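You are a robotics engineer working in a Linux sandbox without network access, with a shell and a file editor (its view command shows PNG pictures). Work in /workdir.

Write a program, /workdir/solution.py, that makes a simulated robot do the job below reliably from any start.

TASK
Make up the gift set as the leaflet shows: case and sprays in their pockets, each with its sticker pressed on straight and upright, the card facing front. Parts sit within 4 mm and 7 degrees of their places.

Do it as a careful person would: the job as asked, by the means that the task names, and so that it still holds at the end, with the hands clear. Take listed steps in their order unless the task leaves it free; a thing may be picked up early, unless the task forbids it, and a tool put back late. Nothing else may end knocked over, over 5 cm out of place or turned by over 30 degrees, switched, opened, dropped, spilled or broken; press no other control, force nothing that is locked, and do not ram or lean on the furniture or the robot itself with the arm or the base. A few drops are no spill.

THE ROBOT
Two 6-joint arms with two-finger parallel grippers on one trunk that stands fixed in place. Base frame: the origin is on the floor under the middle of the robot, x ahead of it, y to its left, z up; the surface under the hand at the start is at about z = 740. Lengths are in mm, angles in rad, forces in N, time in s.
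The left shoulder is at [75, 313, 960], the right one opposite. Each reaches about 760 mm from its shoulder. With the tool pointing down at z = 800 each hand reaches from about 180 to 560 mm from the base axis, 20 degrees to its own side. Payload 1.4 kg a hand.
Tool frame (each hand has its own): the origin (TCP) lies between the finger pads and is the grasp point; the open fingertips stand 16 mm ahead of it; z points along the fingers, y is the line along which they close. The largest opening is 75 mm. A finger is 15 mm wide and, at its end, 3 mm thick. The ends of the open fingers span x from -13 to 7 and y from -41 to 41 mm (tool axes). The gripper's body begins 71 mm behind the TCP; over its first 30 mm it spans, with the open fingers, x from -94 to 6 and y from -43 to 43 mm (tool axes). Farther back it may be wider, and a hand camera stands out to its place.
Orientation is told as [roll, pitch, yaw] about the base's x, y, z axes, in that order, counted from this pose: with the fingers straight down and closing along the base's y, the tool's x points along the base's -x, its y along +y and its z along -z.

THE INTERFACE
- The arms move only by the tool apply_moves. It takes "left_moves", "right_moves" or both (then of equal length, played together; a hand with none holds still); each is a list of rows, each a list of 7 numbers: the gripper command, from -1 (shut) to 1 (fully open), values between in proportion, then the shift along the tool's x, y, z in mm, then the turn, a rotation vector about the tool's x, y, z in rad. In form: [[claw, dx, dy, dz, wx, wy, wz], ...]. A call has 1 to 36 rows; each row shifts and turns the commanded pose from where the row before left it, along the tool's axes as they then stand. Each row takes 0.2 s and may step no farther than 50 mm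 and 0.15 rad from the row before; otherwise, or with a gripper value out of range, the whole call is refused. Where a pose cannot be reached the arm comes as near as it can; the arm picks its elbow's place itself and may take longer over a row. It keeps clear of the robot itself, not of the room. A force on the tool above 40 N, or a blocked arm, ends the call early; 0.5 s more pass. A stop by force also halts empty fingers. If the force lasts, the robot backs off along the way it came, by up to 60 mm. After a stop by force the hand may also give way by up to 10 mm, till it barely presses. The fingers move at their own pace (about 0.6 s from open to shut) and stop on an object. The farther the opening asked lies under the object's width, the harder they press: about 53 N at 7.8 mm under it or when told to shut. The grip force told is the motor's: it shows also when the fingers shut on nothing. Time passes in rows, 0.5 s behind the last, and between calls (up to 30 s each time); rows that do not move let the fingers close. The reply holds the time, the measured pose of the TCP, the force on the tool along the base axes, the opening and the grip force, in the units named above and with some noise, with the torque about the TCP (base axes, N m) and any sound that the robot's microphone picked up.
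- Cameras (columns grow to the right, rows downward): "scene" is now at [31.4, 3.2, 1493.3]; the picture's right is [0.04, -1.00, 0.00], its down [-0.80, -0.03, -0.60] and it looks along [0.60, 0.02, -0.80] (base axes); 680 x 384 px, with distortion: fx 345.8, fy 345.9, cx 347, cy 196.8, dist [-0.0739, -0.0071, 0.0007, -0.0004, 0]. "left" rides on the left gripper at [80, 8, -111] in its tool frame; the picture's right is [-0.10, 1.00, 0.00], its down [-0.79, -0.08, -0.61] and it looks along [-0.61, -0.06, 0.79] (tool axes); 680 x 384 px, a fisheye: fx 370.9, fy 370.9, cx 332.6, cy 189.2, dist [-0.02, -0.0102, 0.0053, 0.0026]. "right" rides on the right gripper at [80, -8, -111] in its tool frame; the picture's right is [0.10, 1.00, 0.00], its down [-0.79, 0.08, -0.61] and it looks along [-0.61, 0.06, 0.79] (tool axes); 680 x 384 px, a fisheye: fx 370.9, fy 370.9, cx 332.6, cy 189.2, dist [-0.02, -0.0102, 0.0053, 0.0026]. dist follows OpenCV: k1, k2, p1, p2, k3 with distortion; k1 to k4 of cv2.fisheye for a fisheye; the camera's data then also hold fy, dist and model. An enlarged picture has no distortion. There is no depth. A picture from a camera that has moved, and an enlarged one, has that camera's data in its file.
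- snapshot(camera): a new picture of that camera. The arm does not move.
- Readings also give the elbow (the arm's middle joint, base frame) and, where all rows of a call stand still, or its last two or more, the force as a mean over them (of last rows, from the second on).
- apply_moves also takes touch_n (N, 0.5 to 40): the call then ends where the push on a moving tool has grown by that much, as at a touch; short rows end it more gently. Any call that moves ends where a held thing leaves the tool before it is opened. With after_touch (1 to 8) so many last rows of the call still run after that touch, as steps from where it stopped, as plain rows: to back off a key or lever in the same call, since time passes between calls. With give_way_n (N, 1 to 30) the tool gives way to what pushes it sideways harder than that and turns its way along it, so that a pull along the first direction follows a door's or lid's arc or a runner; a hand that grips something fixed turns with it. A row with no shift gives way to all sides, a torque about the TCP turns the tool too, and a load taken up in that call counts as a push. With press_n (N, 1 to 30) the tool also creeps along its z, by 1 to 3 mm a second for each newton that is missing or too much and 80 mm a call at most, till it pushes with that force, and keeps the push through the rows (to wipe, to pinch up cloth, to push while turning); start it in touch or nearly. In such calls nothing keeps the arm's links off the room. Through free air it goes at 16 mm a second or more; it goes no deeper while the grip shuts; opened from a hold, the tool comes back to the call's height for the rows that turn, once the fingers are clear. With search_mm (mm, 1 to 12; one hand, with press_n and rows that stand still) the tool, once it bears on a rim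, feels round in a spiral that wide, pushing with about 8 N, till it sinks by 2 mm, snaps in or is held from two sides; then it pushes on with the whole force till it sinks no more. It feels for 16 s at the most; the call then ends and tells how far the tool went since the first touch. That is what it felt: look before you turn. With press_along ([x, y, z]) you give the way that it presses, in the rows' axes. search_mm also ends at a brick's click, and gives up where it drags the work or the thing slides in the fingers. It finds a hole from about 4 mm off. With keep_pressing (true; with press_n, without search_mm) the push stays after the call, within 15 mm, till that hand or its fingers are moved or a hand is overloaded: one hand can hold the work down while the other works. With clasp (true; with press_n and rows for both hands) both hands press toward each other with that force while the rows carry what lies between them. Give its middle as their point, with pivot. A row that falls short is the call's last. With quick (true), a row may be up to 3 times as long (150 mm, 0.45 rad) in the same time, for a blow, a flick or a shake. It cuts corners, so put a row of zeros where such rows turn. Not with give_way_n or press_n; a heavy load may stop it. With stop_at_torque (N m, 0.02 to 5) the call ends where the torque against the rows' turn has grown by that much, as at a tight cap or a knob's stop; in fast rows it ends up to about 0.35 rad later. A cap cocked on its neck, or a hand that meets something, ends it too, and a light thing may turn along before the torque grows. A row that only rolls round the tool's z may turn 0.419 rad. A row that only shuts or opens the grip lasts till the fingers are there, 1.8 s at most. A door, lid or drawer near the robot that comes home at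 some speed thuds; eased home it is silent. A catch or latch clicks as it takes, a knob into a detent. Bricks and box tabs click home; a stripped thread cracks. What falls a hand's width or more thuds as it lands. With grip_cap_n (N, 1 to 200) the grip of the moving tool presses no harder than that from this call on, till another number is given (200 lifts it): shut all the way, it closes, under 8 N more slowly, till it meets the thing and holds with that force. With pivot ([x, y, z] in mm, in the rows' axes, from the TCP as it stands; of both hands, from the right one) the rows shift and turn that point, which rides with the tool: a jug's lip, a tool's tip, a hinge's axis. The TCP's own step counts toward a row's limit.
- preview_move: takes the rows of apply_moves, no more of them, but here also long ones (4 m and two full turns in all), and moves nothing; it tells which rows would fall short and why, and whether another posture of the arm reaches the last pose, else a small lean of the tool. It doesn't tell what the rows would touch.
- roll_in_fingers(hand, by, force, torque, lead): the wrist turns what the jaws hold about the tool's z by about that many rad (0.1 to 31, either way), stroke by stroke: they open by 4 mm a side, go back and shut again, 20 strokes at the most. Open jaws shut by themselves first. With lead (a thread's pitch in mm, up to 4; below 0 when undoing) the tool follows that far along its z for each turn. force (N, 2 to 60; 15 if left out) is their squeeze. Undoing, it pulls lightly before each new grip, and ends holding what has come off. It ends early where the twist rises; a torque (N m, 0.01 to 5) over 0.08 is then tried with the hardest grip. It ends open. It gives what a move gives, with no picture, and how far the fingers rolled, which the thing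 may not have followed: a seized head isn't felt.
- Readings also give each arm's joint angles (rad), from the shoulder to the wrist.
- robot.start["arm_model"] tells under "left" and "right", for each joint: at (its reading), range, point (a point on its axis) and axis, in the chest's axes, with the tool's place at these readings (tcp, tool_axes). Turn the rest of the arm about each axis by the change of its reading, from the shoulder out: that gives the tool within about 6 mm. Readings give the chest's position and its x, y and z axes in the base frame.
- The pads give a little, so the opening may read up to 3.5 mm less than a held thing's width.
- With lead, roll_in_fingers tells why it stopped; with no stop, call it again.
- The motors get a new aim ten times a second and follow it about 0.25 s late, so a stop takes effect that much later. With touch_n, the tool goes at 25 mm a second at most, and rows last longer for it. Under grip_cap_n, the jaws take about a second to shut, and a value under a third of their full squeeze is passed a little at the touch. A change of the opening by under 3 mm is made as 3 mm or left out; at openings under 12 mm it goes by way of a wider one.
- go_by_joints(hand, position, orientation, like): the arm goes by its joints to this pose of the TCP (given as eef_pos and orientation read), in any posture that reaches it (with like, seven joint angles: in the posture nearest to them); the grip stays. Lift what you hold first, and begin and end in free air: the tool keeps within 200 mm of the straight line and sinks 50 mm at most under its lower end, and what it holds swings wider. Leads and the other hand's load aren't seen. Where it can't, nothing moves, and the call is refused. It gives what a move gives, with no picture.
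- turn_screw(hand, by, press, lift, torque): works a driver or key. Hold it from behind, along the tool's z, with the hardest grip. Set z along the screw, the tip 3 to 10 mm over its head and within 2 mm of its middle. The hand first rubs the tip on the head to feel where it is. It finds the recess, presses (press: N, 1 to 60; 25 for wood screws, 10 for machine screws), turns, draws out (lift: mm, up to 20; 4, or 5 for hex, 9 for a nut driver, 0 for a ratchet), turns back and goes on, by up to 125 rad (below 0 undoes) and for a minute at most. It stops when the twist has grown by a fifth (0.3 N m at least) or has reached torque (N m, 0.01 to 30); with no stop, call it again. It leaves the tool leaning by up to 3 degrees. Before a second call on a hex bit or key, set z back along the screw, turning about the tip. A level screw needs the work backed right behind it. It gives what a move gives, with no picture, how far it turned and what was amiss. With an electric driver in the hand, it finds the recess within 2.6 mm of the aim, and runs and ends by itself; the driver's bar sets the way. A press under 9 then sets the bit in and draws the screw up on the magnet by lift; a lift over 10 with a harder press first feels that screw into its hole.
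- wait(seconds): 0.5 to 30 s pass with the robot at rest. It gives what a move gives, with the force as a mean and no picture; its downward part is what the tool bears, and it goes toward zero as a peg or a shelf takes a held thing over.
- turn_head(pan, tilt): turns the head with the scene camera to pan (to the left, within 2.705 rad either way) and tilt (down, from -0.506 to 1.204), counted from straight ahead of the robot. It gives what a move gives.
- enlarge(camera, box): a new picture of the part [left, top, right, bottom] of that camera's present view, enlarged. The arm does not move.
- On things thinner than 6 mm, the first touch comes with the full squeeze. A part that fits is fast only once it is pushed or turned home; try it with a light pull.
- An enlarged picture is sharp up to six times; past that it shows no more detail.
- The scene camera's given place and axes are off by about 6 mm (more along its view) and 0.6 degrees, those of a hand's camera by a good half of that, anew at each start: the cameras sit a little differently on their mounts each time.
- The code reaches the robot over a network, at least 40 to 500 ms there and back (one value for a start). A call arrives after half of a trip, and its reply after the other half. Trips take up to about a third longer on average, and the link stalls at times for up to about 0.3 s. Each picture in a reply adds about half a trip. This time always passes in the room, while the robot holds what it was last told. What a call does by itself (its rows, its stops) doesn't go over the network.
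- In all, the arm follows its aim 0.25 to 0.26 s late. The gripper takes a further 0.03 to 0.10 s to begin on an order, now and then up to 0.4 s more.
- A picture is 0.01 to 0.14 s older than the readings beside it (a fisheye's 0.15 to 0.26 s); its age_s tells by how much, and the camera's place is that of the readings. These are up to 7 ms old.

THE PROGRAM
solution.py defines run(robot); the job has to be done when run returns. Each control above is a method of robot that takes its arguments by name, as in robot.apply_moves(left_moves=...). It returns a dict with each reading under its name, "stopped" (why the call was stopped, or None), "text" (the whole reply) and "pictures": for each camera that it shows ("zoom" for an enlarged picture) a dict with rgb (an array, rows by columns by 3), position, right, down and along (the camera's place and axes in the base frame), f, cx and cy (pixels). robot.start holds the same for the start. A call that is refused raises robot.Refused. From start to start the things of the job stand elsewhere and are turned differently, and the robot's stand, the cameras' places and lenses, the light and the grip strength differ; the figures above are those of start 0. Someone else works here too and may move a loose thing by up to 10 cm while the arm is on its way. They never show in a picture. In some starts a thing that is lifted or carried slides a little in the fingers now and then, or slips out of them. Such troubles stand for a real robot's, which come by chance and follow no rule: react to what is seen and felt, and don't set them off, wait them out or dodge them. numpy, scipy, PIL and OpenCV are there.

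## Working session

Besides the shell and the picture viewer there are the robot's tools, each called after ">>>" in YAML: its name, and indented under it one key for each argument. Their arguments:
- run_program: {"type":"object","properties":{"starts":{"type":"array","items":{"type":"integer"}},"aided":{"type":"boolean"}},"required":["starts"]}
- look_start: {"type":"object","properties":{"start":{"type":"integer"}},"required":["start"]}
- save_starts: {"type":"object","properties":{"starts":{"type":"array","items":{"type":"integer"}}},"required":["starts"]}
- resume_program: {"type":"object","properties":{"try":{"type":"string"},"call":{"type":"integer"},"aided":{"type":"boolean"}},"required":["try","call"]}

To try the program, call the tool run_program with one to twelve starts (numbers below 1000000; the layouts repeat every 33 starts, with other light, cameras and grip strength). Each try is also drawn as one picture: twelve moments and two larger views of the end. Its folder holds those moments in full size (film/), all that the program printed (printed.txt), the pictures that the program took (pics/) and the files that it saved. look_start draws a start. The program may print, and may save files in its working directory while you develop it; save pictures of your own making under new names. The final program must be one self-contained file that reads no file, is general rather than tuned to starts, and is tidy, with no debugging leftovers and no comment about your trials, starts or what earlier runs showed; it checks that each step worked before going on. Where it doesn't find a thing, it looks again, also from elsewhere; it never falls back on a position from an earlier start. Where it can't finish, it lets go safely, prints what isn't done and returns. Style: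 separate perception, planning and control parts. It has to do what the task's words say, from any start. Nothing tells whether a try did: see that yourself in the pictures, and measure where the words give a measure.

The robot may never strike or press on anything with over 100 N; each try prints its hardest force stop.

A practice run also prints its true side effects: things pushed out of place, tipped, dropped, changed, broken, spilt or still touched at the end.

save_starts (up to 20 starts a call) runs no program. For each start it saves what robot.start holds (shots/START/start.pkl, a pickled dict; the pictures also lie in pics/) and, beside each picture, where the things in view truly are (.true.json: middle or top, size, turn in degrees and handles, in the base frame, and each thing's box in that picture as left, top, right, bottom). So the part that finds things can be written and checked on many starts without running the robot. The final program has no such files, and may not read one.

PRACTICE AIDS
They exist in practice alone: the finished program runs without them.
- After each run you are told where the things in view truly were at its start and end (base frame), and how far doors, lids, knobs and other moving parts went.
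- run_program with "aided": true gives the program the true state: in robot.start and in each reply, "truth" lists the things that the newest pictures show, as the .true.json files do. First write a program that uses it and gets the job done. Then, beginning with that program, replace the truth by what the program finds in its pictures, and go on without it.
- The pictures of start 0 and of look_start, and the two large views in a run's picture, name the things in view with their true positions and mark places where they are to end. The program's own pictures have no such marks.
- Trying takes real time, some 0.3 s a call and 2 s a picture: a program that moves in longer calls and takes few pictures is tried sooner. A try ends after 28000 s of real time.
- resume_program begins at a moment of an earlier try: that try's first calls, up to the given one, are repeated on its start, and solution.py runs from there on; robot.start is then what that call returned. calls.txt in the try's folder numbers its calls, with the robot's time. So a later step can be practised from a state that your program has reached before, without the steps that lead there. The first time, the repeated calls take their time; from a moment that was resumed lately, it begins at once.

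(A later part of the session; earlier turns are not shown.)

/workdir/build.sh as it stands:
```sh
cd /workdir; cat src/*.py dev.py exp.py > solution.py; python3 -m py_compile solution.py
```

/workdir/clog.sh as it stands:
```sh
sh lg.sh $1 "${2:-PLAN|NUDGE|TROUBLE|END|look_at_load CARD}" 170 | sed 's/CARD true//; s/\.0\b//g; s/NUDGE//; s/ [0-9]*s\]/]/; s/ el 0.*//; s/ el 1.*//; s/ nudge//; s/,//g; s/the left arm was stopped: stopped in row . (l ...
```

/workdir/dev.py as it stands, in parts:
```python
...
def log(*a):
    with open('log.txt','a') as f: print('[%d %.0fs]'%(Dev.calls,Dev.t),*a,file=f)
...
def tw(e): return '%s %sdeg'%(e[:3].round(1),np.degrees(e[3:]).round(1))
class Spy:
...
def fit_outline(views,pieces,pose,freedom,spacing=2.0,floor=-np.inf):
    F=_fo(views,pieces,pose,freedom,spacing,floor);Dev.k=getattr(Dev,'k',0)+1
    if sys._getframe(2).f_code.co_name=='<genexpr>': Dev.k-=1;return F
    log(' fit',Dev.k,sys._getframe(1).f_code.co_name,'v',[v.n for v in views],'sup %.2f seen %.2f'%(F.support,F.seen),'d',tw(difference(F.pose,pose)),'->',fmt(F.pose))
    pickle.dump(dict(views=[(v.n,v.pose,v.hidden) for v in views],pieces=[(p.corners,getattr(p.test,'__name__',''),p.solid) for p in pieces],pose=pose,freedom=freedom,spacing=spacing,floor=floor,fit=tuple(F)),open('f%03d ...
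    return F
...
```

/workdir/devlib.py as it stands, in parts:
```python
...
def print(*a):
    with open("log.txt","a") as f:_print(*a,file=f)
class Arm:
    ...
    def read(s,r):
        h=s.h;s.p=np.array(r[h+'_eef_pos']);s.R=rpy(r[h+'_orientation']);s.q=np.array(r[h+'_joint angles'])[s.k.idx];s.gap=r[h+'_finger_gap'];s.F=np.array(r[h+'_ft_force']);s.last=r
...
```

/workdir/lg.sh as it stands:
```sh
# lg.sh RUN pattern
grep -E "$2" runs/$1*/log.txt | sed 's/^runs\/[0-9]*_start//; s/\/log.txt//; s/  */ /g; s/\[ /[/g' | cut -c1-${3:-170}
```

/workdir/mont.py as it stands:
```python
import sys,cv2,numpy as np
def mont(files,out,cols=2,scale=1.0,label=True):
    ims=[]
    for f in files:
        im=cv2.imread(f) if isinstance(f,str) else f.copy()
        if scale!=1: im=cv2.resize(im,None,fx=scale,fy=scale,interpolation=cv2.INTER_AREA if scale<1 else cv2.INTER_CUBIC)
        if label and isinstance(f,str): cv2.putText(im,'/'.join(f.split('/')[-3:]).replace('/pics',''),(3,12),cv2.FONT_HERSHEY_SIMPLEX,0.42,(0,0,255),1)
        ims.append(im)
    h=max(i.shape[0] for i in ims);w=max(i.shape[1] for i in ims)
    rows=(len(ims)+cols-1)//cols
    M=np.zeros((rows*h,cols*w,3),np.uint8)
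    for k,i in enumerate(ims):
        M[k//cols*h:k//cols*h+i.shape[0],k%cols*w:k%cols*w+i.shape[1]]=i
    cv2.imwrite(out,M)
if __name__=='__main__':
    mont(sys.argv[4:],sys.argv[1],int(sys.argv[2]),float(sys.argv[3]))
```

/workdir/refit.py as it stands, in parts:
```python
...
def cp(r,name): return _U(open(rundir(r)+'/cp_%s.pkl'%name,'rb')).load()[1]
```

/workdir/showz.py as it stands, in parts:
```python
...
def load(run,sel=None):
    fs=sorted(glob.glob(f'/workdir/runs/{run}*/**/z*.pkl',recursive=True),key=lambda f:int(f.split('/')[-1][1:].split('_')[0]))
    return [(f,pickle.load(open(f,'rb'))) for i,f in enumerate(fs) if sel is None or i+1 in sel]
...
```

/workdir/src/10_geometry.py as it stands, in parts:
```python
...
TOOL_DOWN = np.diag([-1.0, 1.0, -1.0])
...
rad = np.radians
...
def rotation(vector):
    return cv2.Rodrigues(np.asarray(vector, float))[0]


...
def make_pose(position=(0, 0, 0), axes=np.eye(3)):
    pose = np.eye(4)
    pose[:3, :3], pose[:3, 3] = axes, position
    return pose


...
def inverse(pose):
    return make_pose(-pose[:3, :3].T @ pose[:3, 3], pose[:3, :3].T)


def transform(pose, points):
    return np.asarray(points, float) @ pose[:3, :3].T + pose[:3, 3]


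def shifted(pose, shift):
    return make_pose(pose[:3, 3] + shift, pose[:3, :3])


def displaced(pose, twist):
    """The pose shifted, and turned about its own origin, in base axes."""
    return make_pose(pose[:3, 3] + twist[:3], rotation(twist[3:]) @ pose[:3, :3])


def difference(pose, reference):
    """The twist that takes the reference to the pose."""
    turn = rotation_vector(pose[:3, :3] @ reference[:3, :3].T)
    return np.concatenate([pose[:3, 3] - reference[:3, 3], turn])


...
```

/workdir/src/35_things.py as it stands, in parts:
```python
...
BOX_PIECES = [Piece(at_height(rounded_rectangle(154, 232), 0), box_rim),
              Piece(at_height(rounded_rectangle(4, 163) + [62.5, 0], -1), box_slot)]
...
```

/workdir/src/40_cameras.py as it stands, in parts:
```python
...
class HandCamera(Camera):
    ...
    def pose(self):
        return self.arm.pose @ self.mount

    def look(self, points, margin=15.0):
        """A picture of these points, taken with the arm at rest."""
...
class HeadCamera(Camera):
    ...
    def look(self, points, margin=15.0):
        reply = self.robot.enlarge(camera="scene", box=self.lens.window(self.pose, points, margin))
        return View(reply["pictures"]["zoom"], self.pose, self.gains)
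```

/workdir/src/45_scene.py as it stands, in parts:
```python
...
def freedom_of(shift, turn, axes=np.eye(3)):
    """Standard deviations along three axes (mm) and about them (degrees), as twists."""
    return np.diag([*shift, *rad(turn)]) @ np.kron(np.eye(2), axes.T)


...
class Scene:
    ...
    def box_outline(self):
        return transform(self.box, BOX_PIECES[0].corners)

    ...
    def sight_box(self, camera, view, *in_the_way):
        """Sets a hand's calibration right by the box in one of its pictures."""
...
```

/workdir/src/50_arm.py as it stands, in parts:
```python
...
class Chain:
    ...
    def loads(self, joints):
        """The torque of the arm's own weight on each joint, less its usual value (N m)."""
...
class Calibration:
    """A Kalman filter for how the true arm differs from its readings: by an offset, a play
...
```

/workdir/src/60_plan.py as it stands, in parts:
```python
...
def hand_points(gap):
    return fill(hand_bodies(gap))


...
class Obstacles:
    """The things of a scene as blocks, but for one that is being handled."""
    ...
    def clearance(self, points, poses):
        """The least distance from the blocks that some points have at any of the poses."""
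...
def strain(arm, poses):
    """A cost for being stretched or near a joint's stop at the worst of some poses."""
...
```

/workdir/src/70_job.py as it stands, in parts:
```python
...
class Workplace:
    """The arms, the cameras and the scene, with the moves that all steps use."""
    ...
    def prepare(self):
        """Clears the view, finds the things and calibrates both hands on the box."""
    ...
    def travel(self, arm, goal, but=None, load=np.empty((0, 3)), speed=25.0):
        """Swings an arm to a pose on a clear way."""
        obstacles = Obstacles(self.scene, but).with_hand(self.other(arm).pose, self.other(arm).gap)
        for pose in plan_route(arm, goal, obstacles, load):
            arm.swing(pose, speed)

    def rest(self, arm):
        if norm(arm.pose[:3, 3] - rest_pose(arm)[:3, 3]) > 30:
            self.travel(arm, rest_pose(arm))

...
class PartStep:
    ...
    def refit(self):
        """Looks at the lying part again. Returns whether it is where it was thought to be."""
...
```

```bash
cd /workdir && cat > t28.py <<'E'
exec(open('/workdir/refit.py').read())
np.set_printoptions(precision=3)
W=cp('058_start6','card');ch=W.left.chain;print(ch.low,ch.high);print(W.left.calibration.state[:6],W.left.calibration.state[24:],W.scene.box[:3,3])
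f=open('runs/058_start6/stiff.pkl','rb');R=[]
while True:
    try: R.append(pickle.load(f))
    except EOFError: break
for side,cmd,j,F,T,by in R[-4:]: print(side,by,j,ch.pose(j)[:3,3])
E
python3 t28.py; grep -E "fit_landmark|look_at_load|fit_standing" runs/058_start6/log.txt | tail -9 | cut -c1-190; sed -n 95,129p src/40_cameras.py
```

```text
[-2.583 -1.536  0.35  -1.536  0.035 -2.059] [3.019 2.059 3.054 1.536 3.107 2.059]
[ 0.007 -0.005 -0.009 -0.072  0.06   0.094] [-31.266  -3.775  -0.341] [490.017 -47.694 772.   ]
left take_up [-0.247  1.212  0.802  0.829  0.692  1.752] [645.701 287.301 863.901]
left _play2 [-0.263  1.116  0.921  0.807  0.69   1.727] [633.797 293.299 881.5  ]
left _play2 [0.257 1.291 0.428 1.215 0.676 1.867] [568.991   4.901 916.698]
left let_go [0.258 1.355 0.35  1.288 0.677 1.872] [564.402   5.435 901.137]
[58 79s]  fit 24 fit_landmark v [33] sup 0.58 seen 0.65 d [ 1.2  1.4 -1.2] [ 0. -0.  0.]deg -> [620.9 237.9 748.7] rpy[-0.  -2.5 -0.3]
[84 109s] > CardStep look_at_load
[85 109s]  fit 25 look_at_load v [46] sup 0.28 seen 0.86 d [-2.1  3.4 -0.9] [1.2 0.4 0.1]deg -> [652.1 254.3 803.7] rpy[  0.1 -10.5  24.4]
[85 109s]  fit 26 look_at_load v [46] sup 0.96 seen 0.84 d [  4.7   6.5 -38.7] [ 1.3 -0.2  0.3]deg -> [658.9 257.4 766. ] rpy[  0.  -11.1  24.6]
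[85 109s]    look_at_load CARD true [658.0, 256.0, 826.0] yaw 25.0 tilt 11 bel [658.2 255.2 825.8] [  0.  -11.1  24.6] tip in card [  1.7  33.6 110.5]
[87 116s] > CardStep look_at_load
[90 116s]  fit 27 look_at_load v [47, 48] sup 0.14 seen 0.74 d [-0.6  2.1 -0.9] [0.4 0.2 0.1]deg -> [554.7 -46.2 798.3] rpy[ 0.3 -0.3  0.1]
[90 116s]  fit 28 look_at_load v [47, 48] sup 0.77 seen 0.74 d [-10.5   4.9  -3.4] [ 0.4 -0.  -0.6]deg -> [544.9 -43.3 795.8] rpy[ 0.2 -0.5 -0.6]
[90 116s]    look_at_load CARD true [554.0, -41.0, 858.0] yaw 0.0 tilt 0 bel [554.3 -40.8 856.8] [ 0.2 -0.5 -0.6] tip in card [ 11.9  29.5 113.7]
        fit = fit_outline([view], pieces, np.eye(4), freedom, 1.0)
        if fit.support > 0.5:
            self.mount = inverse(fit.pose) @ self.mount
        return fit.support > 0.5

    def fit_landmark(self, view, pieces, pose, floor=-np.inf):
        """Corrects the arm's calibration by a thing whose pose is known. Returns whether it could."""
        arm, origin = self.arm, pose[:3, 3]
        freedom = np.linalg.cholesky(arm.calibration.doubt(arm.joints, origin)).T * 1.3
        fit = fit_outline([view], pieces, pose, freedom, floor=floor)
        if fit.support < 0.6 or fit.seen < 0.2:
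            return False
        arm.calibration.correct(arm.joints, origin, -difference(fit.pose, pose), fit.covariance)
        view.pose = self.pose
        return True


class HeadCamera(Camera):
    """The camera on the head."""

    def __init__(self, robot):
        self.robot = robot
        self.lens = Lens(robot.start["pictures"]["scene"])
        self.pose = picture_pose(robot.start["pictures"]["scene"])

    def turn(self, pan, tilt):
        self.robot.turn_head(pan=pan, tilt=tilt)
        self.robot.wait(seconds=0.5)
        self.pose = picture_pose(self.robot.snapshot(camera="scene")["pictures"]["scene"])

    def look(self, points, margin=15.0):
        reply = self.robot.enlarge(camera="scene", box=self.lens.window(self.pose, points, margin))
        return View(reply["pictures"]["zoom"], self.pose, self.gains)
```

```bash
cd /workdir && grep -E "fit_landmark|find_mount|find_box|align_head" runs/058_start6/log.txt | cut -c1-150; sed -n 62,96p src/40_cameras.py; cat > t28.py <<'E'
exec(open('/workdir/refit.py').read())
np.set_printoptions(precision=3)
for r in ['058_start%d'%s for s in(5,6,9,10,13,14)]+['057_start6','053_start6','053_start3','053_start9','053_start14']:
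    W=cp(r,'card')
    print(r,*[(np.round(a.calibration.state[:6]*1e3).astype(int),(a.calibration.state[24:26]-(W.scene.box[:2,3]-[500,round((W.scene.box[1,3]-8)/50)*50+5])).round(0)) for a in(W.left,W.right)])
E
python3 t28.py
```

```text
[3 3s]  fit 1 find_mount v [1] sup 0.97 seen 0.30 d [-0.2  1.4 -2.2] [-0.  -0.   0.4]deg -> [-0.2  1.4 -2.2] rpy[-0.  -0.   0.4]
[6 6s]  fit 2 find_mount v [2] sup 0.98 seen 0.30 d [-1.3 -4.8  0.3] [-0.3 -0.   0.1]deg -> [-1.3 -4.8  0.3] rpy[-0.3 -0.   0.1]
[11 9s]  fit 3 find_box v [4] sup 0.99 seen 1.00 d [-14.  -11.7   4.8] [ 0.1  0.5 -0.2]deg -> [490.  -47.7 776.8] rpy[ 0.1  0.5 -0.2]
[27 25s]  fit 11 fit_landmark v [19] sup 1.00 seen 0.88 d [ -4.7   8.9 -14.2] [ 1.2  5.9 -5.5]deg -> [485.3 -38.8 757.8] rpy[ 0.9  6.  -5.6]
[29 27s]  fit 12 fit_landmark v [20] sup 0.86 seen 0.98 d [-2.8 -0.9  0.4] [-0.2  0.3 -0.1]deg -> [487.3 -48.6 772.4] rpy[-0.2  0.3 -0.3]
[31 30s]  fit 13 fit_landmark v [21] sup 0.25 seen 0.96 d [-2.5  2.7 -0.7] [ 0.7  0.5 -0.6]deg -> [487.5 -45.  771.3] rpy[ 0.7  0.5 -0.8]
[33 34s]  fit 14 fit_landmark v [22] sup 0.95 seen 1.00 d [ 0.1 -0.6  1.8] [-0.2 -0.   0.2]deg -> [490.1 -48.3 773.8] rpy[-0.2 -0.   0. ]
[36 44s]  fit 15 fit_landmark v [23] sup 1.00 seen 0.81 d [14.5  7.4  2.3] [ 0.8 -0.9  0.1]deg -> [504.5 -40.3 774.3] rpy[ 0.8 -0.9 -0.1]
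[38 47s]  fit 16 fit_landmark v [24] sup 0.88 seen 0.97 d [-0.5 -0.   0.8] [-0.   0.1 -0.2]deg -> [489.5 -47.7 772.8] rpy[-0.   0.1 -0.4]
[40 50s]  fit 17 fit_landmark v [25] sup 0.99 seen 0.95 d [ 0.6 -0.1 -1.3] [ 0.1  0.2 -0. ]deg -> [490.7 -47.8 770.7] rpy[ 0.1  0.2 -0.2]
[42 55s]  fit 18 align_head v [26] sup 0.99 seen 1.00 d [ 0.   0.2 -0.1] [ 0. -0.  0.]deg -> [490.  -47.5 771.9] rpy[ 0.  -0.  -0.2]
[47 64s]  fit 20 fit_landmark v [29] sup 0.86 seen 0.91 d [-3.1 -1.6 -5.5] [-0.8  0.6 -0. ]deg -> [486.9 -49.3 766.5] rpy[-0.8  0.6 -0.2]
[48 64s]  fit 21 fit_landmark v [30] sup 0.86 seen 0.91 d [-0.1  0.1 -0.2] [-0.1  0.  -0. ]deg -> [489.9 -47.6 771.8] rpy[-0.1  0.  -0.2]
[52 72s]  fit 22 fit_landmark v [31] sup 0.89 seen 0.63 d [ 1.5  6.7 -7.1] [ 0.9 -0.6  0.1]deg -> [621.3 243.2 742.8] rpy[ 0.8 -3.  -0.2]
[55 75s]  fit 23 fit_landmark v [32] sup 0.52 seen 0.65 d [ 1.1  0.1 -0.2] [-0.2 -0.1  0.1]deg -> [620.9 236.5 749.7] rpy[-0.3 -2.6 -0.2]
[58 79s]  fit 24 fit_landmark v [33] sup 0.58 seen 0.65 d [ 1.2  1.4 -1.2] [ 0. -0.  0.]deg -> [620.9 237.9 748.7] rpy[-0.  -2.5 -0.3]
    def __init__(self, robot, arm):
        self.robot, self.arm = robot, arm
        picture = robot.start["pictures"][arm.side]
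        self.lens = Lens(picture)
        self.given_mount = self.mount = inverse(arm.read_pose) @ picture_pose(picture)

    @property
    def pose(self):
        return self.arm.pose @ self.mount

    def look(self, points, margin=15.0):
        """A picture of these points, taken with the arm at rest."""
        for _ in range(3):
            before = self.arm.read_pose[:3, 3]
            box = self.lens.window(self.pose, points, margin)
            picture = self.robot.enlarge(camera=self.arm.side, box=box)["pictures"]["zoom"]
            self.arm.note_pose(picture_pose(picture) @ inverse(self.given_mount))
            if norm(self.arm.read_pose[:3, 3] - before) < 1.0:
                break
        view = View(picture, self.pose, self.gains)
        for body in gripper_bodies(self.arm.gap):
            view.hide(transform(self.arm.pose, body))
        return view

    def find_mount(self):
        """Finds how the camera sits on the hand, from the outline of the open fingers."""
        fingers = [finger_sections(self.arm.gap, side) for side in (-1, 1)]
        view = self.look(transform(self.arm.pose, np.vstack([finger[0] for finger in fingers])), 35.0)
        view.pose, view.hidden = self.mount, []
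        view.hide(cuboid((-90, -90, -35), (12, 90, -35)))
        pieces = [Piece(np.vstack(part), darker_inside, True) for finger in fingers for part in (finger[:3], finger[2:4])]
        freedom = [np.concatenate([axis * 4.0, [0, 0, 0]]) for axis in (X, Y, Z)]
        freedom += [turn_about(axis * 0.004, view.eye, np.zeros(3)) for axis in (X, Y, Z)]
        fit = fit_outline([view], pieces, np.eye(4), freedom, 1.0)
        if fit.support > 0.5:
058_start5 (array([-2,  2, -5, 22, 25, 30]), array([-1., -3.])) (array([ 5, 13, -3, 78, -6, -6]), array([17., -6.]))
058_start6 (array([  7,  -5,  -9, -72,  60,  94]), array([-21.,  -1.])) (array([ 5,  2, -1, 19,  6,  4]), array([ 2., -1.]))
058_start9 (array([  8,   3,  -8,   2,  42, -33]), array([-5., -4.])) (array([13, 10, -5, 54, 32, 21]), array([12., -2.]))
058_start10 (array([11,  3, -6, 40, 34, 51]), array([6., 2.])) (array([ -8,  11,  -6,  49, -38, -23]), array([ 9., -5.]))
058_start13 (array([ -2,   5,  -2,  30, -28, -51]), array([5., 3.])) (array([ 7,  5, -2, 17, 24, 11]), array([ 2., -1.]))
058_start14 (array([ 8,  2,  3, 33, 15,  2]), array([6., 2.])) (array([10,  3, -6,  8, 19, 46]), array([-1., -3.]))
057_start6 (array([ 12,  -8, -10, -68,  62, 103]), array([-19.,  -0.])) (array([ 6,  0,  2, 18,  6,  5]), array([ 3., -2.]))
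053_start6 (array([  9,  -9,  -3, -74,  62,  97]), array([-20.,  -1.])) (array([-2, -5,  5, 18, -4, -8]), array([ 4., -0.]))
053_start3 (array([ -6,  -1,   3,   6, -18,  19]), array([-1.,  2.])) (array([ 14,  -6,   9,  39,  38, -30]), array([10.,  1.]))
053_start9 (array([ 14, -17,  25,  -9,  43, -31]), array([ 1., -5.])) (array([ 8,  3, -3, 59, 23, 11]), array([13., -2.]))
053_start14 (array([ 7, -6, 16, 30, 12, -3]), array([8., 2.])) (array([ 6,  0, -3, 11, 16, 37]), array([ 1., -3.]))
```

```bash
cd /workdir && ls runs | grep 006; cat t6.py | cut -c1-220 | head -60; cat refit.py | cut -c1-200
```

```text
006_start0
006_start4
006_start9
from t1 import *
import pickle,sys
exec(open('devlib.py').read().split('LOG=[]')[0].replace('def unit','def unit_'))
from scipy.optimize import least_squares
data=pickle.load(open('cal.pkl','rb'))
def grav(k,q):
    p,R,P,A=k.fk(q,True)
    M=[(1,(P[1]+P[2])/2,.4),(1,P[2],.9),(2,(P[2]+P[3])/2,.4),(2,P[3],.45),(3,P[4],.4),(4,P[5],.4),(5,p+R@[-35,0,-85],.7)]
    t=np.zeros(6)
    for j,c,m in M:
        for i in range(j+1): t[i]+=A[i]@np.cross((c-P[i])/1000,[0,0,-9.81*m])
    return t
for key,L in data.items():
    s=pickle.load(open(f'runs/006_start{key[0]}/start.pkl','rb'));k=Kin(s['arm_model'][key[1]],np.array(s['chest position']))
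    Q=np.array([k.ik(x['T'][:3,3],x['T'][:3,:3],x['q'])[0] for x in L]);G=np.array([grav(k,q) for q in Q])
    D=np.sign(np.diff(Q,axis=0,prepend=Q[:1]))
    Js=[]
    for q in Q:
        p,R,P,A=k.fk(q,True);Js.append(np.vstack([np.cross(A,B0[:3,3]-P).T,A.T]))
    for name,feats in (('off',[]),('grav',[(G,.01)]),('grav+sgn',[(G,.01),(np.tanh(G/.1),.01)]),('grav+dir',[(G,.01),(D,.01)]),('all',[(G,.01),(np.tanh(G/.1),.01),(D,.01)]),('gain',[(G,.01),(D,.01),(Q-Q.mean(0),.02)])):
        As=[];bs=[];Ws=[]
        for i,l in enumerate(L):
            C=l['cam'][:3,:3];c=l['cam'][:3,3]
            mount=np.array([np.r_[a*2,0,0,0] for a in l['T'][:3,:3].T]+[turn_about(a*.004,c,B0[:3,3]) for a in l['T'][:3,:3].T]).T
            As.append(np.hstack([mount,Js[i]*.03]+[Js[i]*f[i]*sd for f,sd in feats]))
            bs.append(-difference(l['F'][0],B0));Ws.append(np.linalg.inv(np.linalg.cholesky(l['F'][3]*4+np.diag([.3]*3+[.002]*3)**2)))
        w=np.ones(len(L))
        for it in range(8):
            A=np.vstack([W@a*x for W,a,x in zip(Ws,As,w)]);b=np.concatenate([W@a*x for W,a,x in zip(Ws,bs,w)])
            x=np.linalg.solve(A.T@A+np.eye(A.shape[1]),A.T@b);r=np.array([b_-a@x for a,b_ in zip(As,bs)]);chi=np.array([norm(W@e)/6**.5 for W,e in zip(Ws,r)]);w=1/np.sqrt(1+(chi/3)**2)
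        r[:,3:]=np.degrees(r[:,3:])
        print(key,name.ljust(9),'chi %.2f'%np.median(chi),np.median(abs(r),0)*1.48,'cam',(x[:3]*2).round(1),'off',(x[6:12]*30).round().astype(int),*[(x[12+6*j:18+6*j]*sd*1000).round(1) for j,(f,sd) in enumerate(feats)])
print(G.mean(0),G.std(0))
# refit.py: re-runs saved fits with the present source
import sys,glob,pickle,re
import numpy as np
for f in sorted(glob.glob('/workdir/src/*.py')): exec(open(f).read())
np.set_printoptions(precision=1,suppress=True,linewidth=200)
def rundir(r): return sorted(glob.glob(f'/workdir/runs/{r}*'))[0]
def lview(run,n,pose=None,hid=None):
    d=pickle.load(open(f'{run}/v{n:03d}.pkl','rb'));d['rgb']=cv2.imread(f'{run}/v{n:03d}.png')[...,::-1]
    v=View(d,d['pose'] if pose is None else pose,d['gains']);v.raw=np.ascontiguousarray(d['rgb'][...,::-1]);v.truth=d['truth'];v.n=n;v.hidden=hid or [];return v
def lfit(run,k):
    d=pickle.load(open(f'{run}/f{k:03d}.pkl','rb'));d['V']=[lview(run,*v) for v in d['views']];return d
def fits(run,pat):
    return [int(m.group(1)) for m in (re.search(r' fit (\d+) (%s) '%pat,l) for l in open(run+'/log.txt')) if m]
def tp(v,name):
    t=[x for k,x in v.truth.items() if name in k]
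    if not t: return None
    t=t[0];return flat_pose(t['centre'],rad(t['yaw']+90))@make_pose([0,7.5*('spray' in t['name']),0])
def tw(e): return '%s %s'%(e[:3].round(1),np.degrees(e[3:]).round(1))
from mont import mont
def hitsim(v,pieces,pose,sp=2.,floor=-np.inf):
    im=v.raw.copy()
    for pc,(P,N) in zip(pieces,outline_samples(v,pieces,pose,sp)):
        s=v.shows(v.project(P))&(P[:,2]>floor)
        if not s.any(): continue
        P,N=P[s],N[s];N=N*v.grain(P);U=v.project(P);o,st=edge_candidates(v,U,N,4,pc.test,3)
        for u,n,oo,ss in zip(U,N,o,st):
            h=(ss*np.exp(-.5*oo**2)).max()
            cv2.circle(im,tuple(int(x) for x in u*8),14,(0,255,0) if h>.25 else (0,0,255) if ss.max()<.25 else (255,0,255),-1,cv2.LINE_AA,3)
    return im
class _U(pickle.Unpickler):
    def persistent_load(s,i): return None if i=='robot' else (PARTS+STICKERS)[int(i[2:])] if i[0]=='T' else globals()[i[2:]]
    def find_class(s,m,n): return globals()[n] if n in globals() and not m.startswith(('numpy','scipy','builtins','copyreg')) else super().find_class(m,n)
def cp(r,name): return _U(open(rundir(r)+'/cp_%s.pkl'%name,'rb')).load()[1]
```

```bash
cd /workdir && sh clog.sh 057_start6 'look_at_load CARD' | cut -c1-150; cat > exp.py <<'E'
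def run(robot):
    robot=Spy(robot);W=Workplace(robot);W.prepare();rng=np.random.default_rng(1);out=[]
    for arm,cam in W.cameras.items():
        n=0
        for _ in range(4000):
            A=rotation(X*rng.uniform(-1,1)*rad(55))@rotation(Z*rng.uniform(-1,1)*rad(130))@rotation(-Y*rad(rng.uniform(-15,50)))@TOOL_DOWN
            P=W.scene.box@make_pose([rng.uniform(-170,60),rng.uniform(-220,220),rng.uniform(90,190)],A)
            if strain(arm,[P])>1.5: continue
            C=P@cam.mount;q=transform(inverse(C),W.scene.box_outline());
            if q[:,2].min()<40 or np.abs(q[:,0]/q[:,2]).max()>1.1 or np.abs(q[:,1]/q[:,2]).max()>.65: continue
            if Obstacles(W.scene).clearance(hand_points(75),[P])<50: continue
            try: W.travel(arm,P)
            except Trouble: continue
            v=W.look(cam,W.scene.box_outline(),10);C0=v.pose.copy();P0=arm.pose
            ok=W.scene.sight_box(cam,v)
            F=fit_outline([v],BOX_PIECES,W.scene.box,freedom_of((5,5,5),(1.5,1.5,1.5)))
            if F.support>.7:
                T=W.scene.box@inverse(F.pose)@v.pose@inverse(cam.mount)
                out.append(dict(side=arm.side,joints=arm.joints,flank=arm.calibration.flank,T=T,cov=F.covariance,mount=cam.mount));n+=1
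                log('INNO',arm.side,tw(difference(T,P0)),'sup %.2f'%F.support)
            if n>=22: break
        W.rest(arm)
    pickle.dump((out,W.scene.box),open('cal.pkl','wb'))
E
sh build.sh
```

```text
[89] look_at_load  [639 242 838] yaw 24 tilt 11 bel [639.8 242.3 837.2] [8.8 -7.7 22.3] tip in card [-0.9 46. 90.4]
[93] look_at_load  [564 -44 862] yaw 0 tilt 1 bel [564. -44.1 861.1] [0.4 -1.1 -0.1] tip in card [0.1 46.1 89.2]
[96] look_at_load  [565 -45 846] yaw 0 tilt 1 bel [565.5 -45. 845.4] [0.2 -0.3 0.1] tip in card [0.3 46.1 89. ]
[99] look_at_load  [564 -45 837] yaw 0 tilt 0 bel [563.8 -44.8 836.9] [0.2 -0.4 -0.1] tip in card [0.5 45.9 90. ]
```

>>> run_program:
  starts: [5,6,10]

```text
start 5: the program ran to its end; ended at 297 s after 145 calls; force stops 0; side effects: none; picture: runs/059_start5/film.png
truly, at the start (base frame, mm): yellow mask case middle [490.0, 142.0, 759.0], turned -88.0 degrees; pink pocket spray middle [503.0, 337.0, 765.0], turned 28.0 degrees; blue pocket spray middle [496.0, 219.0, 765.0], turned -86.0 degrees; navy sticker middle [556.0, -310.0, 814.0], turned -90.0 degrees; green sticker middle [543.0, -370.0, 814.0], turned -90.0 degrees; orange sticker middle [543.0, -250.0, 814.0], turned -90.0 degrees; yellow greeting card middle [628.0, 240.0, 811.0], turned -90.0 degrees; pen pot middle [-15.0, 580.0, 799.0], turned 180.0 degrees; sticker peel block middle [572.0, -310.0, 781.0], turned -90.0 degrees
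truly, at the end (base frame, mm): yellow mask case middle [490.0, 142.0, 759.0], turned -88.0 degrees; pink pocket spray middle [503.0, 337.0, 765.0], turned 28.0 degrees; blue pocket spray middle [496.0, 219.0, 765.0], turned -86.0 degrees; navy sticker middle [556.0, -310.0, 814.0], turned -90.0 degrees; green sticker middle [543.0, -370.0, 814.0], turned -90.0 degrees; orange sticker middle [543.0, -250.0, 814.0], turned -90.0 degrees; yellow greeting card middle [628.0, 240.0, 811.0], turned -90.0 degrees; pen pot middle [-15.0, 580.0, 799.0], turned 180.0 degrees; sticker peel block middle [572.0, -310.0, 781.0], turned -90.0 degrees; marker pen middle [-70.0, 710.0, 759.0], turned -172.0 degrees

start 6: the program ran to its end; ended at 276 s after 146 calls; force stops 0; side effects: none; picture: runs/059_start6/film.png
truly, at the start (base frame, mm): yellow mask case middle [490.0, 142.0, 759.0], turned -88.0 degrees; pink pocket spray middle [499.0, 297.0, 765.0], turned -95.0 degrees; blue pocket spray middle [496.0, 219.0, 765.0], turned -86.0 degrees; navy sticker middle [556.0, -310.0, 814.0], turned -90.0 degrees; green sticker middle [543.0, -370.0, 814.0], turned -90.0 degrees; orange sticker middle [543.0, -250.0, 814.0], turned -90.0 degrees; yellow greeting card middle [627.0, 240.0, 811.0], turned -90.0 degrees; gift box middle [500.0, -45.0, 760.0], turned -90.0 degrees; sticker peel block middle [572.0, -310.0, 781.0], turned -90.0 degrees; gift set board middle [545.0, -45.0, 753.0], turned -90.0 degrees
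truly, at the end (base frame, mm): yellow mask case middle [490.0, 142.0, 759.0], turned -88.0 degrees; pink pocket spray middle [499.0, 297.0, 765.0], turned -95.0 degrees; blue pocket spray middle [496.0, 219.0, 765.0], turned -86.0 degrees; navy sticker middle [556.0, -310.0, 814.0], turned -90.0 degrees; green sticker middle [543.0, -370.0, 814.0], turned -90.0 degrees; orange sticker middle [543.0, -250.0, 814.0], turned -90.0 degrees; yellow greeting card middle [627.0, 240.0, 811.0], turned -90.0 degrees; sticker peel block middle [572.0, -310.0, 781.0], turned -90.0 degrees

start 10: the program ran to its end; ended at 259 s after 138 calls; force stops 0; side effects: none; picture: runs/059_start10/film.png
truly, at the start (base frame, mm): yellow mask case middle [490.0, 242.0, 759.0], turned -88.0 degrees; pink pocket spray middle [470.0, 401.0, 765.0], turned 97.0 degrees; blue pocket spray middle [496.0, 319.0, 765.0], turned -86.0 degrees; navy sticker middle [556.0, -210.0, 814.0], turned -90.0 degrees; green sticker middle [543.0, -270.0, 814.0], turned -90.0 degrees; orange sticker middle [543.0, -150.0, 814.0], turned -90.0 degrees; yellow greeting card middle [628.0, 340.0, 811.0], turned -90.0 degrees; pen pot middle [-15.0, 680.0, 799.0], turned 180.0 degrees; sticker peel block middle [572.0, -210.0, 781.0], turned -90.0 degrees
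truly, at the end (base frame, mm): yellow mask case middle [490.0, 242.0, 759.0], turned -88.0 degrees; pink pocket spray middle [470.0, 401.0, 765.0], turned 97.0 degrees; blue pocket spray middle [496.0, 319.0, 765.0], turned -86.0 degrees; navy sticker middle [556.0, -210.0, 814.0], turned -90.0 degrees; green sticker middle [543.0, -270.0, 814.0], turned -90.0 degrees; orange sticker middle [543.0, -150.0, 814.0], turned -90.0 degrees; yellow greeting card middle [628.0, 340.0, 811.0], turned -90.0 degrees; pen pot middle [-15.0, 680.0, 799.0], turned 180.0 degrees; sticker peel block middle [572.0, -210.0, 781.0], turned -90.0 degrees
```

```bash
cd /workdir && cat > t30.py <<'E'
exec(open('/workdir/refit.py').read())
from scipy.optimize import least_squares
W=cp('058_start6','card')
for st in(5,6,10):
    out,box=pickle.load(open('runs/059_start%d/cal.pkl'%st,'rb'))
    for arm in(W.left,W.right):
        L=[o for o in out if o['side']==arm.side];ch=arm.chain
        for name in('now','+tool','tool only','+base rot'):
            def model(x,o):
                j=o['joints']+x[:6]*(name!='tool only' or np.array([1,1,1,0,0,0]))*[.015,.015,.015,.04,.04,.04]-o['flank']*(Calibration.USUAL_PLAY+x[6:12]*[.002,.0007,.0007,.0015,.001,.003])+ch.loads(o['joints'])*(np.array([0,.7,.7,7,7,0])+x[12:18]*[.1,.7,1.5,4,8,.1])*1e-3
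                P=shifted(ch.pose(j),x[18:21]*[12,8,2])
                if 'tool' in name: P=P@make_pose(x[21:24]*3,rotation(x[24:27]*.04))
                else: P=P@make_pose(x[21:24]*.5,rotation(x[24:27]*.004))
                if 'base' in name: P=displaced(P,np.r_[np.cross(x[27:30]*.01,P[:3,3]-box[:3,3]),x[27:30]*.01])
                return P
            R=lambda x:np.array([difference(o['T'],model(x,o)) for o in L])
            r=least_squares(lambda x:np.r_[(R(x)/[1,1,1,.005,.005,.005]).ravel(),x],np.zeros(30),loss='soft_l1',f_scale=2,max_nfev=12);x=r.x;e=R(x)
            print(st,arm.side,len(L),name.ljust(9),'cost %.0f'%r.cost,'rms',tw(np.sqrt((e**2).mean(0))),'off',(x[:6]*[15,15,15,40,40,40]).round(),'shift',(x[18:21]*[12,8,2]-(box[:3,3]-[500,round((box[1,3]-8)/50)*50+5,772])).round(),*(['tool',(x[21:24]*3).round(),(x[24:27]*40).round()] if 'tool' in name else []))
E
python3 t30.py
```

```text
5 left 22 now       cost 34 rms [1.  0.6 0.9] [0.1 0.3 0.1] off [ 2. -1.  1. 22. 27. 34.] shift [ 2. -1. -0.]
5 left 22 +tool     cost 32 rms [0.9 0.6 0.9] [0.1 0.3 0.1] off [ 2. -1.  1. 22. 27. 19.] shift [ 2. -2. -1.] tool [ 0. -0. -1.] [  3.  -1. -15.]
5 left 22 tool only cost 145 rms [1.5 0.7 1.1] [0.6 0.8 0.3] off [-7.  2. 21. -0. -0. -0.] shift [ 2. -3.  6.] tool [1. 0. 1.] [ -9.   0. -26.]
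5 left 22 +base rot cost 30 rms [0.9 0.6 0.6] [0.1 0.3 0.1] off [-2.  2. -0. 25. 22. 36.] shift [ 2. -3.  0.]
5 right 22 now       cost 41 rms [0.5 0.6 1.2] [0.2 0.2 0.2] off [  3.   5.   6.  85. -10. -10.] shift [21. -4. -1.]
5 right 22 +tool     cost 38 rms [0.5 0.6 1.1] [0.2 0.2 0.2] off [  3.   5.   7.  85. -10.  -5.] shift [21. -4. -2.] tool [ 0. -0. -1.] [-4. -6. -5.]
5 right 22 tool only cost 140 rms [2.4 1.3 1.5] [0.3 0.3 0.2] off [10. 13. 78.  0.  0.  0.] shift [25. -4. 16.] tool [ 0.  1. -3.] [-9. -4. -4.]
5 right 22 +base rot cost 23 rms [0.4 0.5 0.5] [0.1 0.2 0.1] off [  1.  10.   3.  91. -19.  -7.] shift [24. -5.  0.]
6 left 22 now       cost 33 rms [0.5 0.4 1. ] [0.1 0.3 0.1] off [  9.  -2.  -7. -74.  63.  98.] shift [-21.  -1.   1.]
6 left 22 +tool     cost 30 rms [0.5 0.4 1. ] [0.1 0.3 0.1] off [  9.  -2.  -7. -74.  64.  60.] shift [-20.  -1.   1.] tool [ 1. -2. -0.] [  3.  -4. -38.]
6 left 22 tool only cost 443 rms [2.4 2.5 1.8] [1.2 1.6 0.6] off [-21. -11. -50.  -0.   0.   0.] shift [-23.  -8.  -7.] tool [ 2. -0.  6.] [-21.  -7. -68.]
6 left 22 +base rot cost 31 rms [0.5 0.4 0.8] [0.1 0.2 0.1] off [ 11.  -1.  -8. -72.  60.  99.] shift [-18.   0.   2.]
6 right 22 now       cost 37 rms [0.6 0.7 1.1] [0.2 0.2 0.1] off [-4. -0.  2. 20.  1. -8.] shift [ 2.  1. -0.]
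6 right 22 +tool     cost 36 rms [0.6 0.7 1.1] [0.2 0.2 0.1] off [-4. -0.  3. 20.  1. -5.] shift [ 2.  1. -1.] tool [ 0. -0. -1.] [-1. -6. -2.]
6 right 22 tool only cost 44 rms [0.8 0.7 1.1] [0.3 0.2 0.1] off [-4.  2. 18. -0.  0.  0.] shift [3. 1. 3.] tool [ 0. -1. -1.] [-1. -6. -7.]
6 right 22 +base rot cost 25 rms [0.5 0.7 0.7] [0.2 0.2 0.1] off [-4.  4.  0. 24. -6. -6.] shift [ 5. -0.  1.]
10 left 22 now       cost 39 rms [0.8 0.6 0.8] [0.2 0.3 0.1] off [16. -5.  3. 41. 37. 59.] shift [11.  3. -2.]
10 left 22 +tool     cost 36 rms [0.8 0.6 0.8] [0.2 0.3 0.1] off [17. -6.  5. 40. 37. 36.] shift [11.  3. -2.] tool [ 1. -1. -1.] [  5.  -1. -23.]
10 left 22 tool only cost 270 rms [1.9 0.7 1.5] [1.  1.2 0.6] off [ 2. -1. 37.  0. -0.  0.] shift [12.  1.  8.] tool [ 2. -1. -0.] [-19.   1. -45.]
10 left 22 +base rot cost 36 rms [0.8 0.6 0.7] [0.2 0.3 0.1] off [13. -0.  1. 46. 36. 59.] shift [12.  1.  0.]
10 right 22 now       cost 32 rms [0.8 0.4 0.7] [0.2 0.2 0.1] off [-19.   6.  -0.  53. -37. -34.] shift [ 9. -0. -1.]
10 right 22 +tool     cost 29 rms [0.7 0.4 0.7] [0.2 0.2 0.1] off [-19.   7.  -1.  53. -37. -20.] shift [ 9. -0. -1.] tool [ 1. -1. -1.] [ -8.  -1. -15.]
10 right 22 tool only cost 218 rms [1.8 1.4 1.6] [0.9 0.9 0.4] off [ 2. 12. 40.  0. -0.  0.] shift [12. -4. 10.] tool [ 0.  1. -2.] [-29.   5. -15.]
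10 right 22 +base rot cost 27 rms [0.8 0.3 0.5] [0.1 0.2 0.1] off [-21.   8.  -0.  55. -44. -32.] shift [11. -0.  1.]
```

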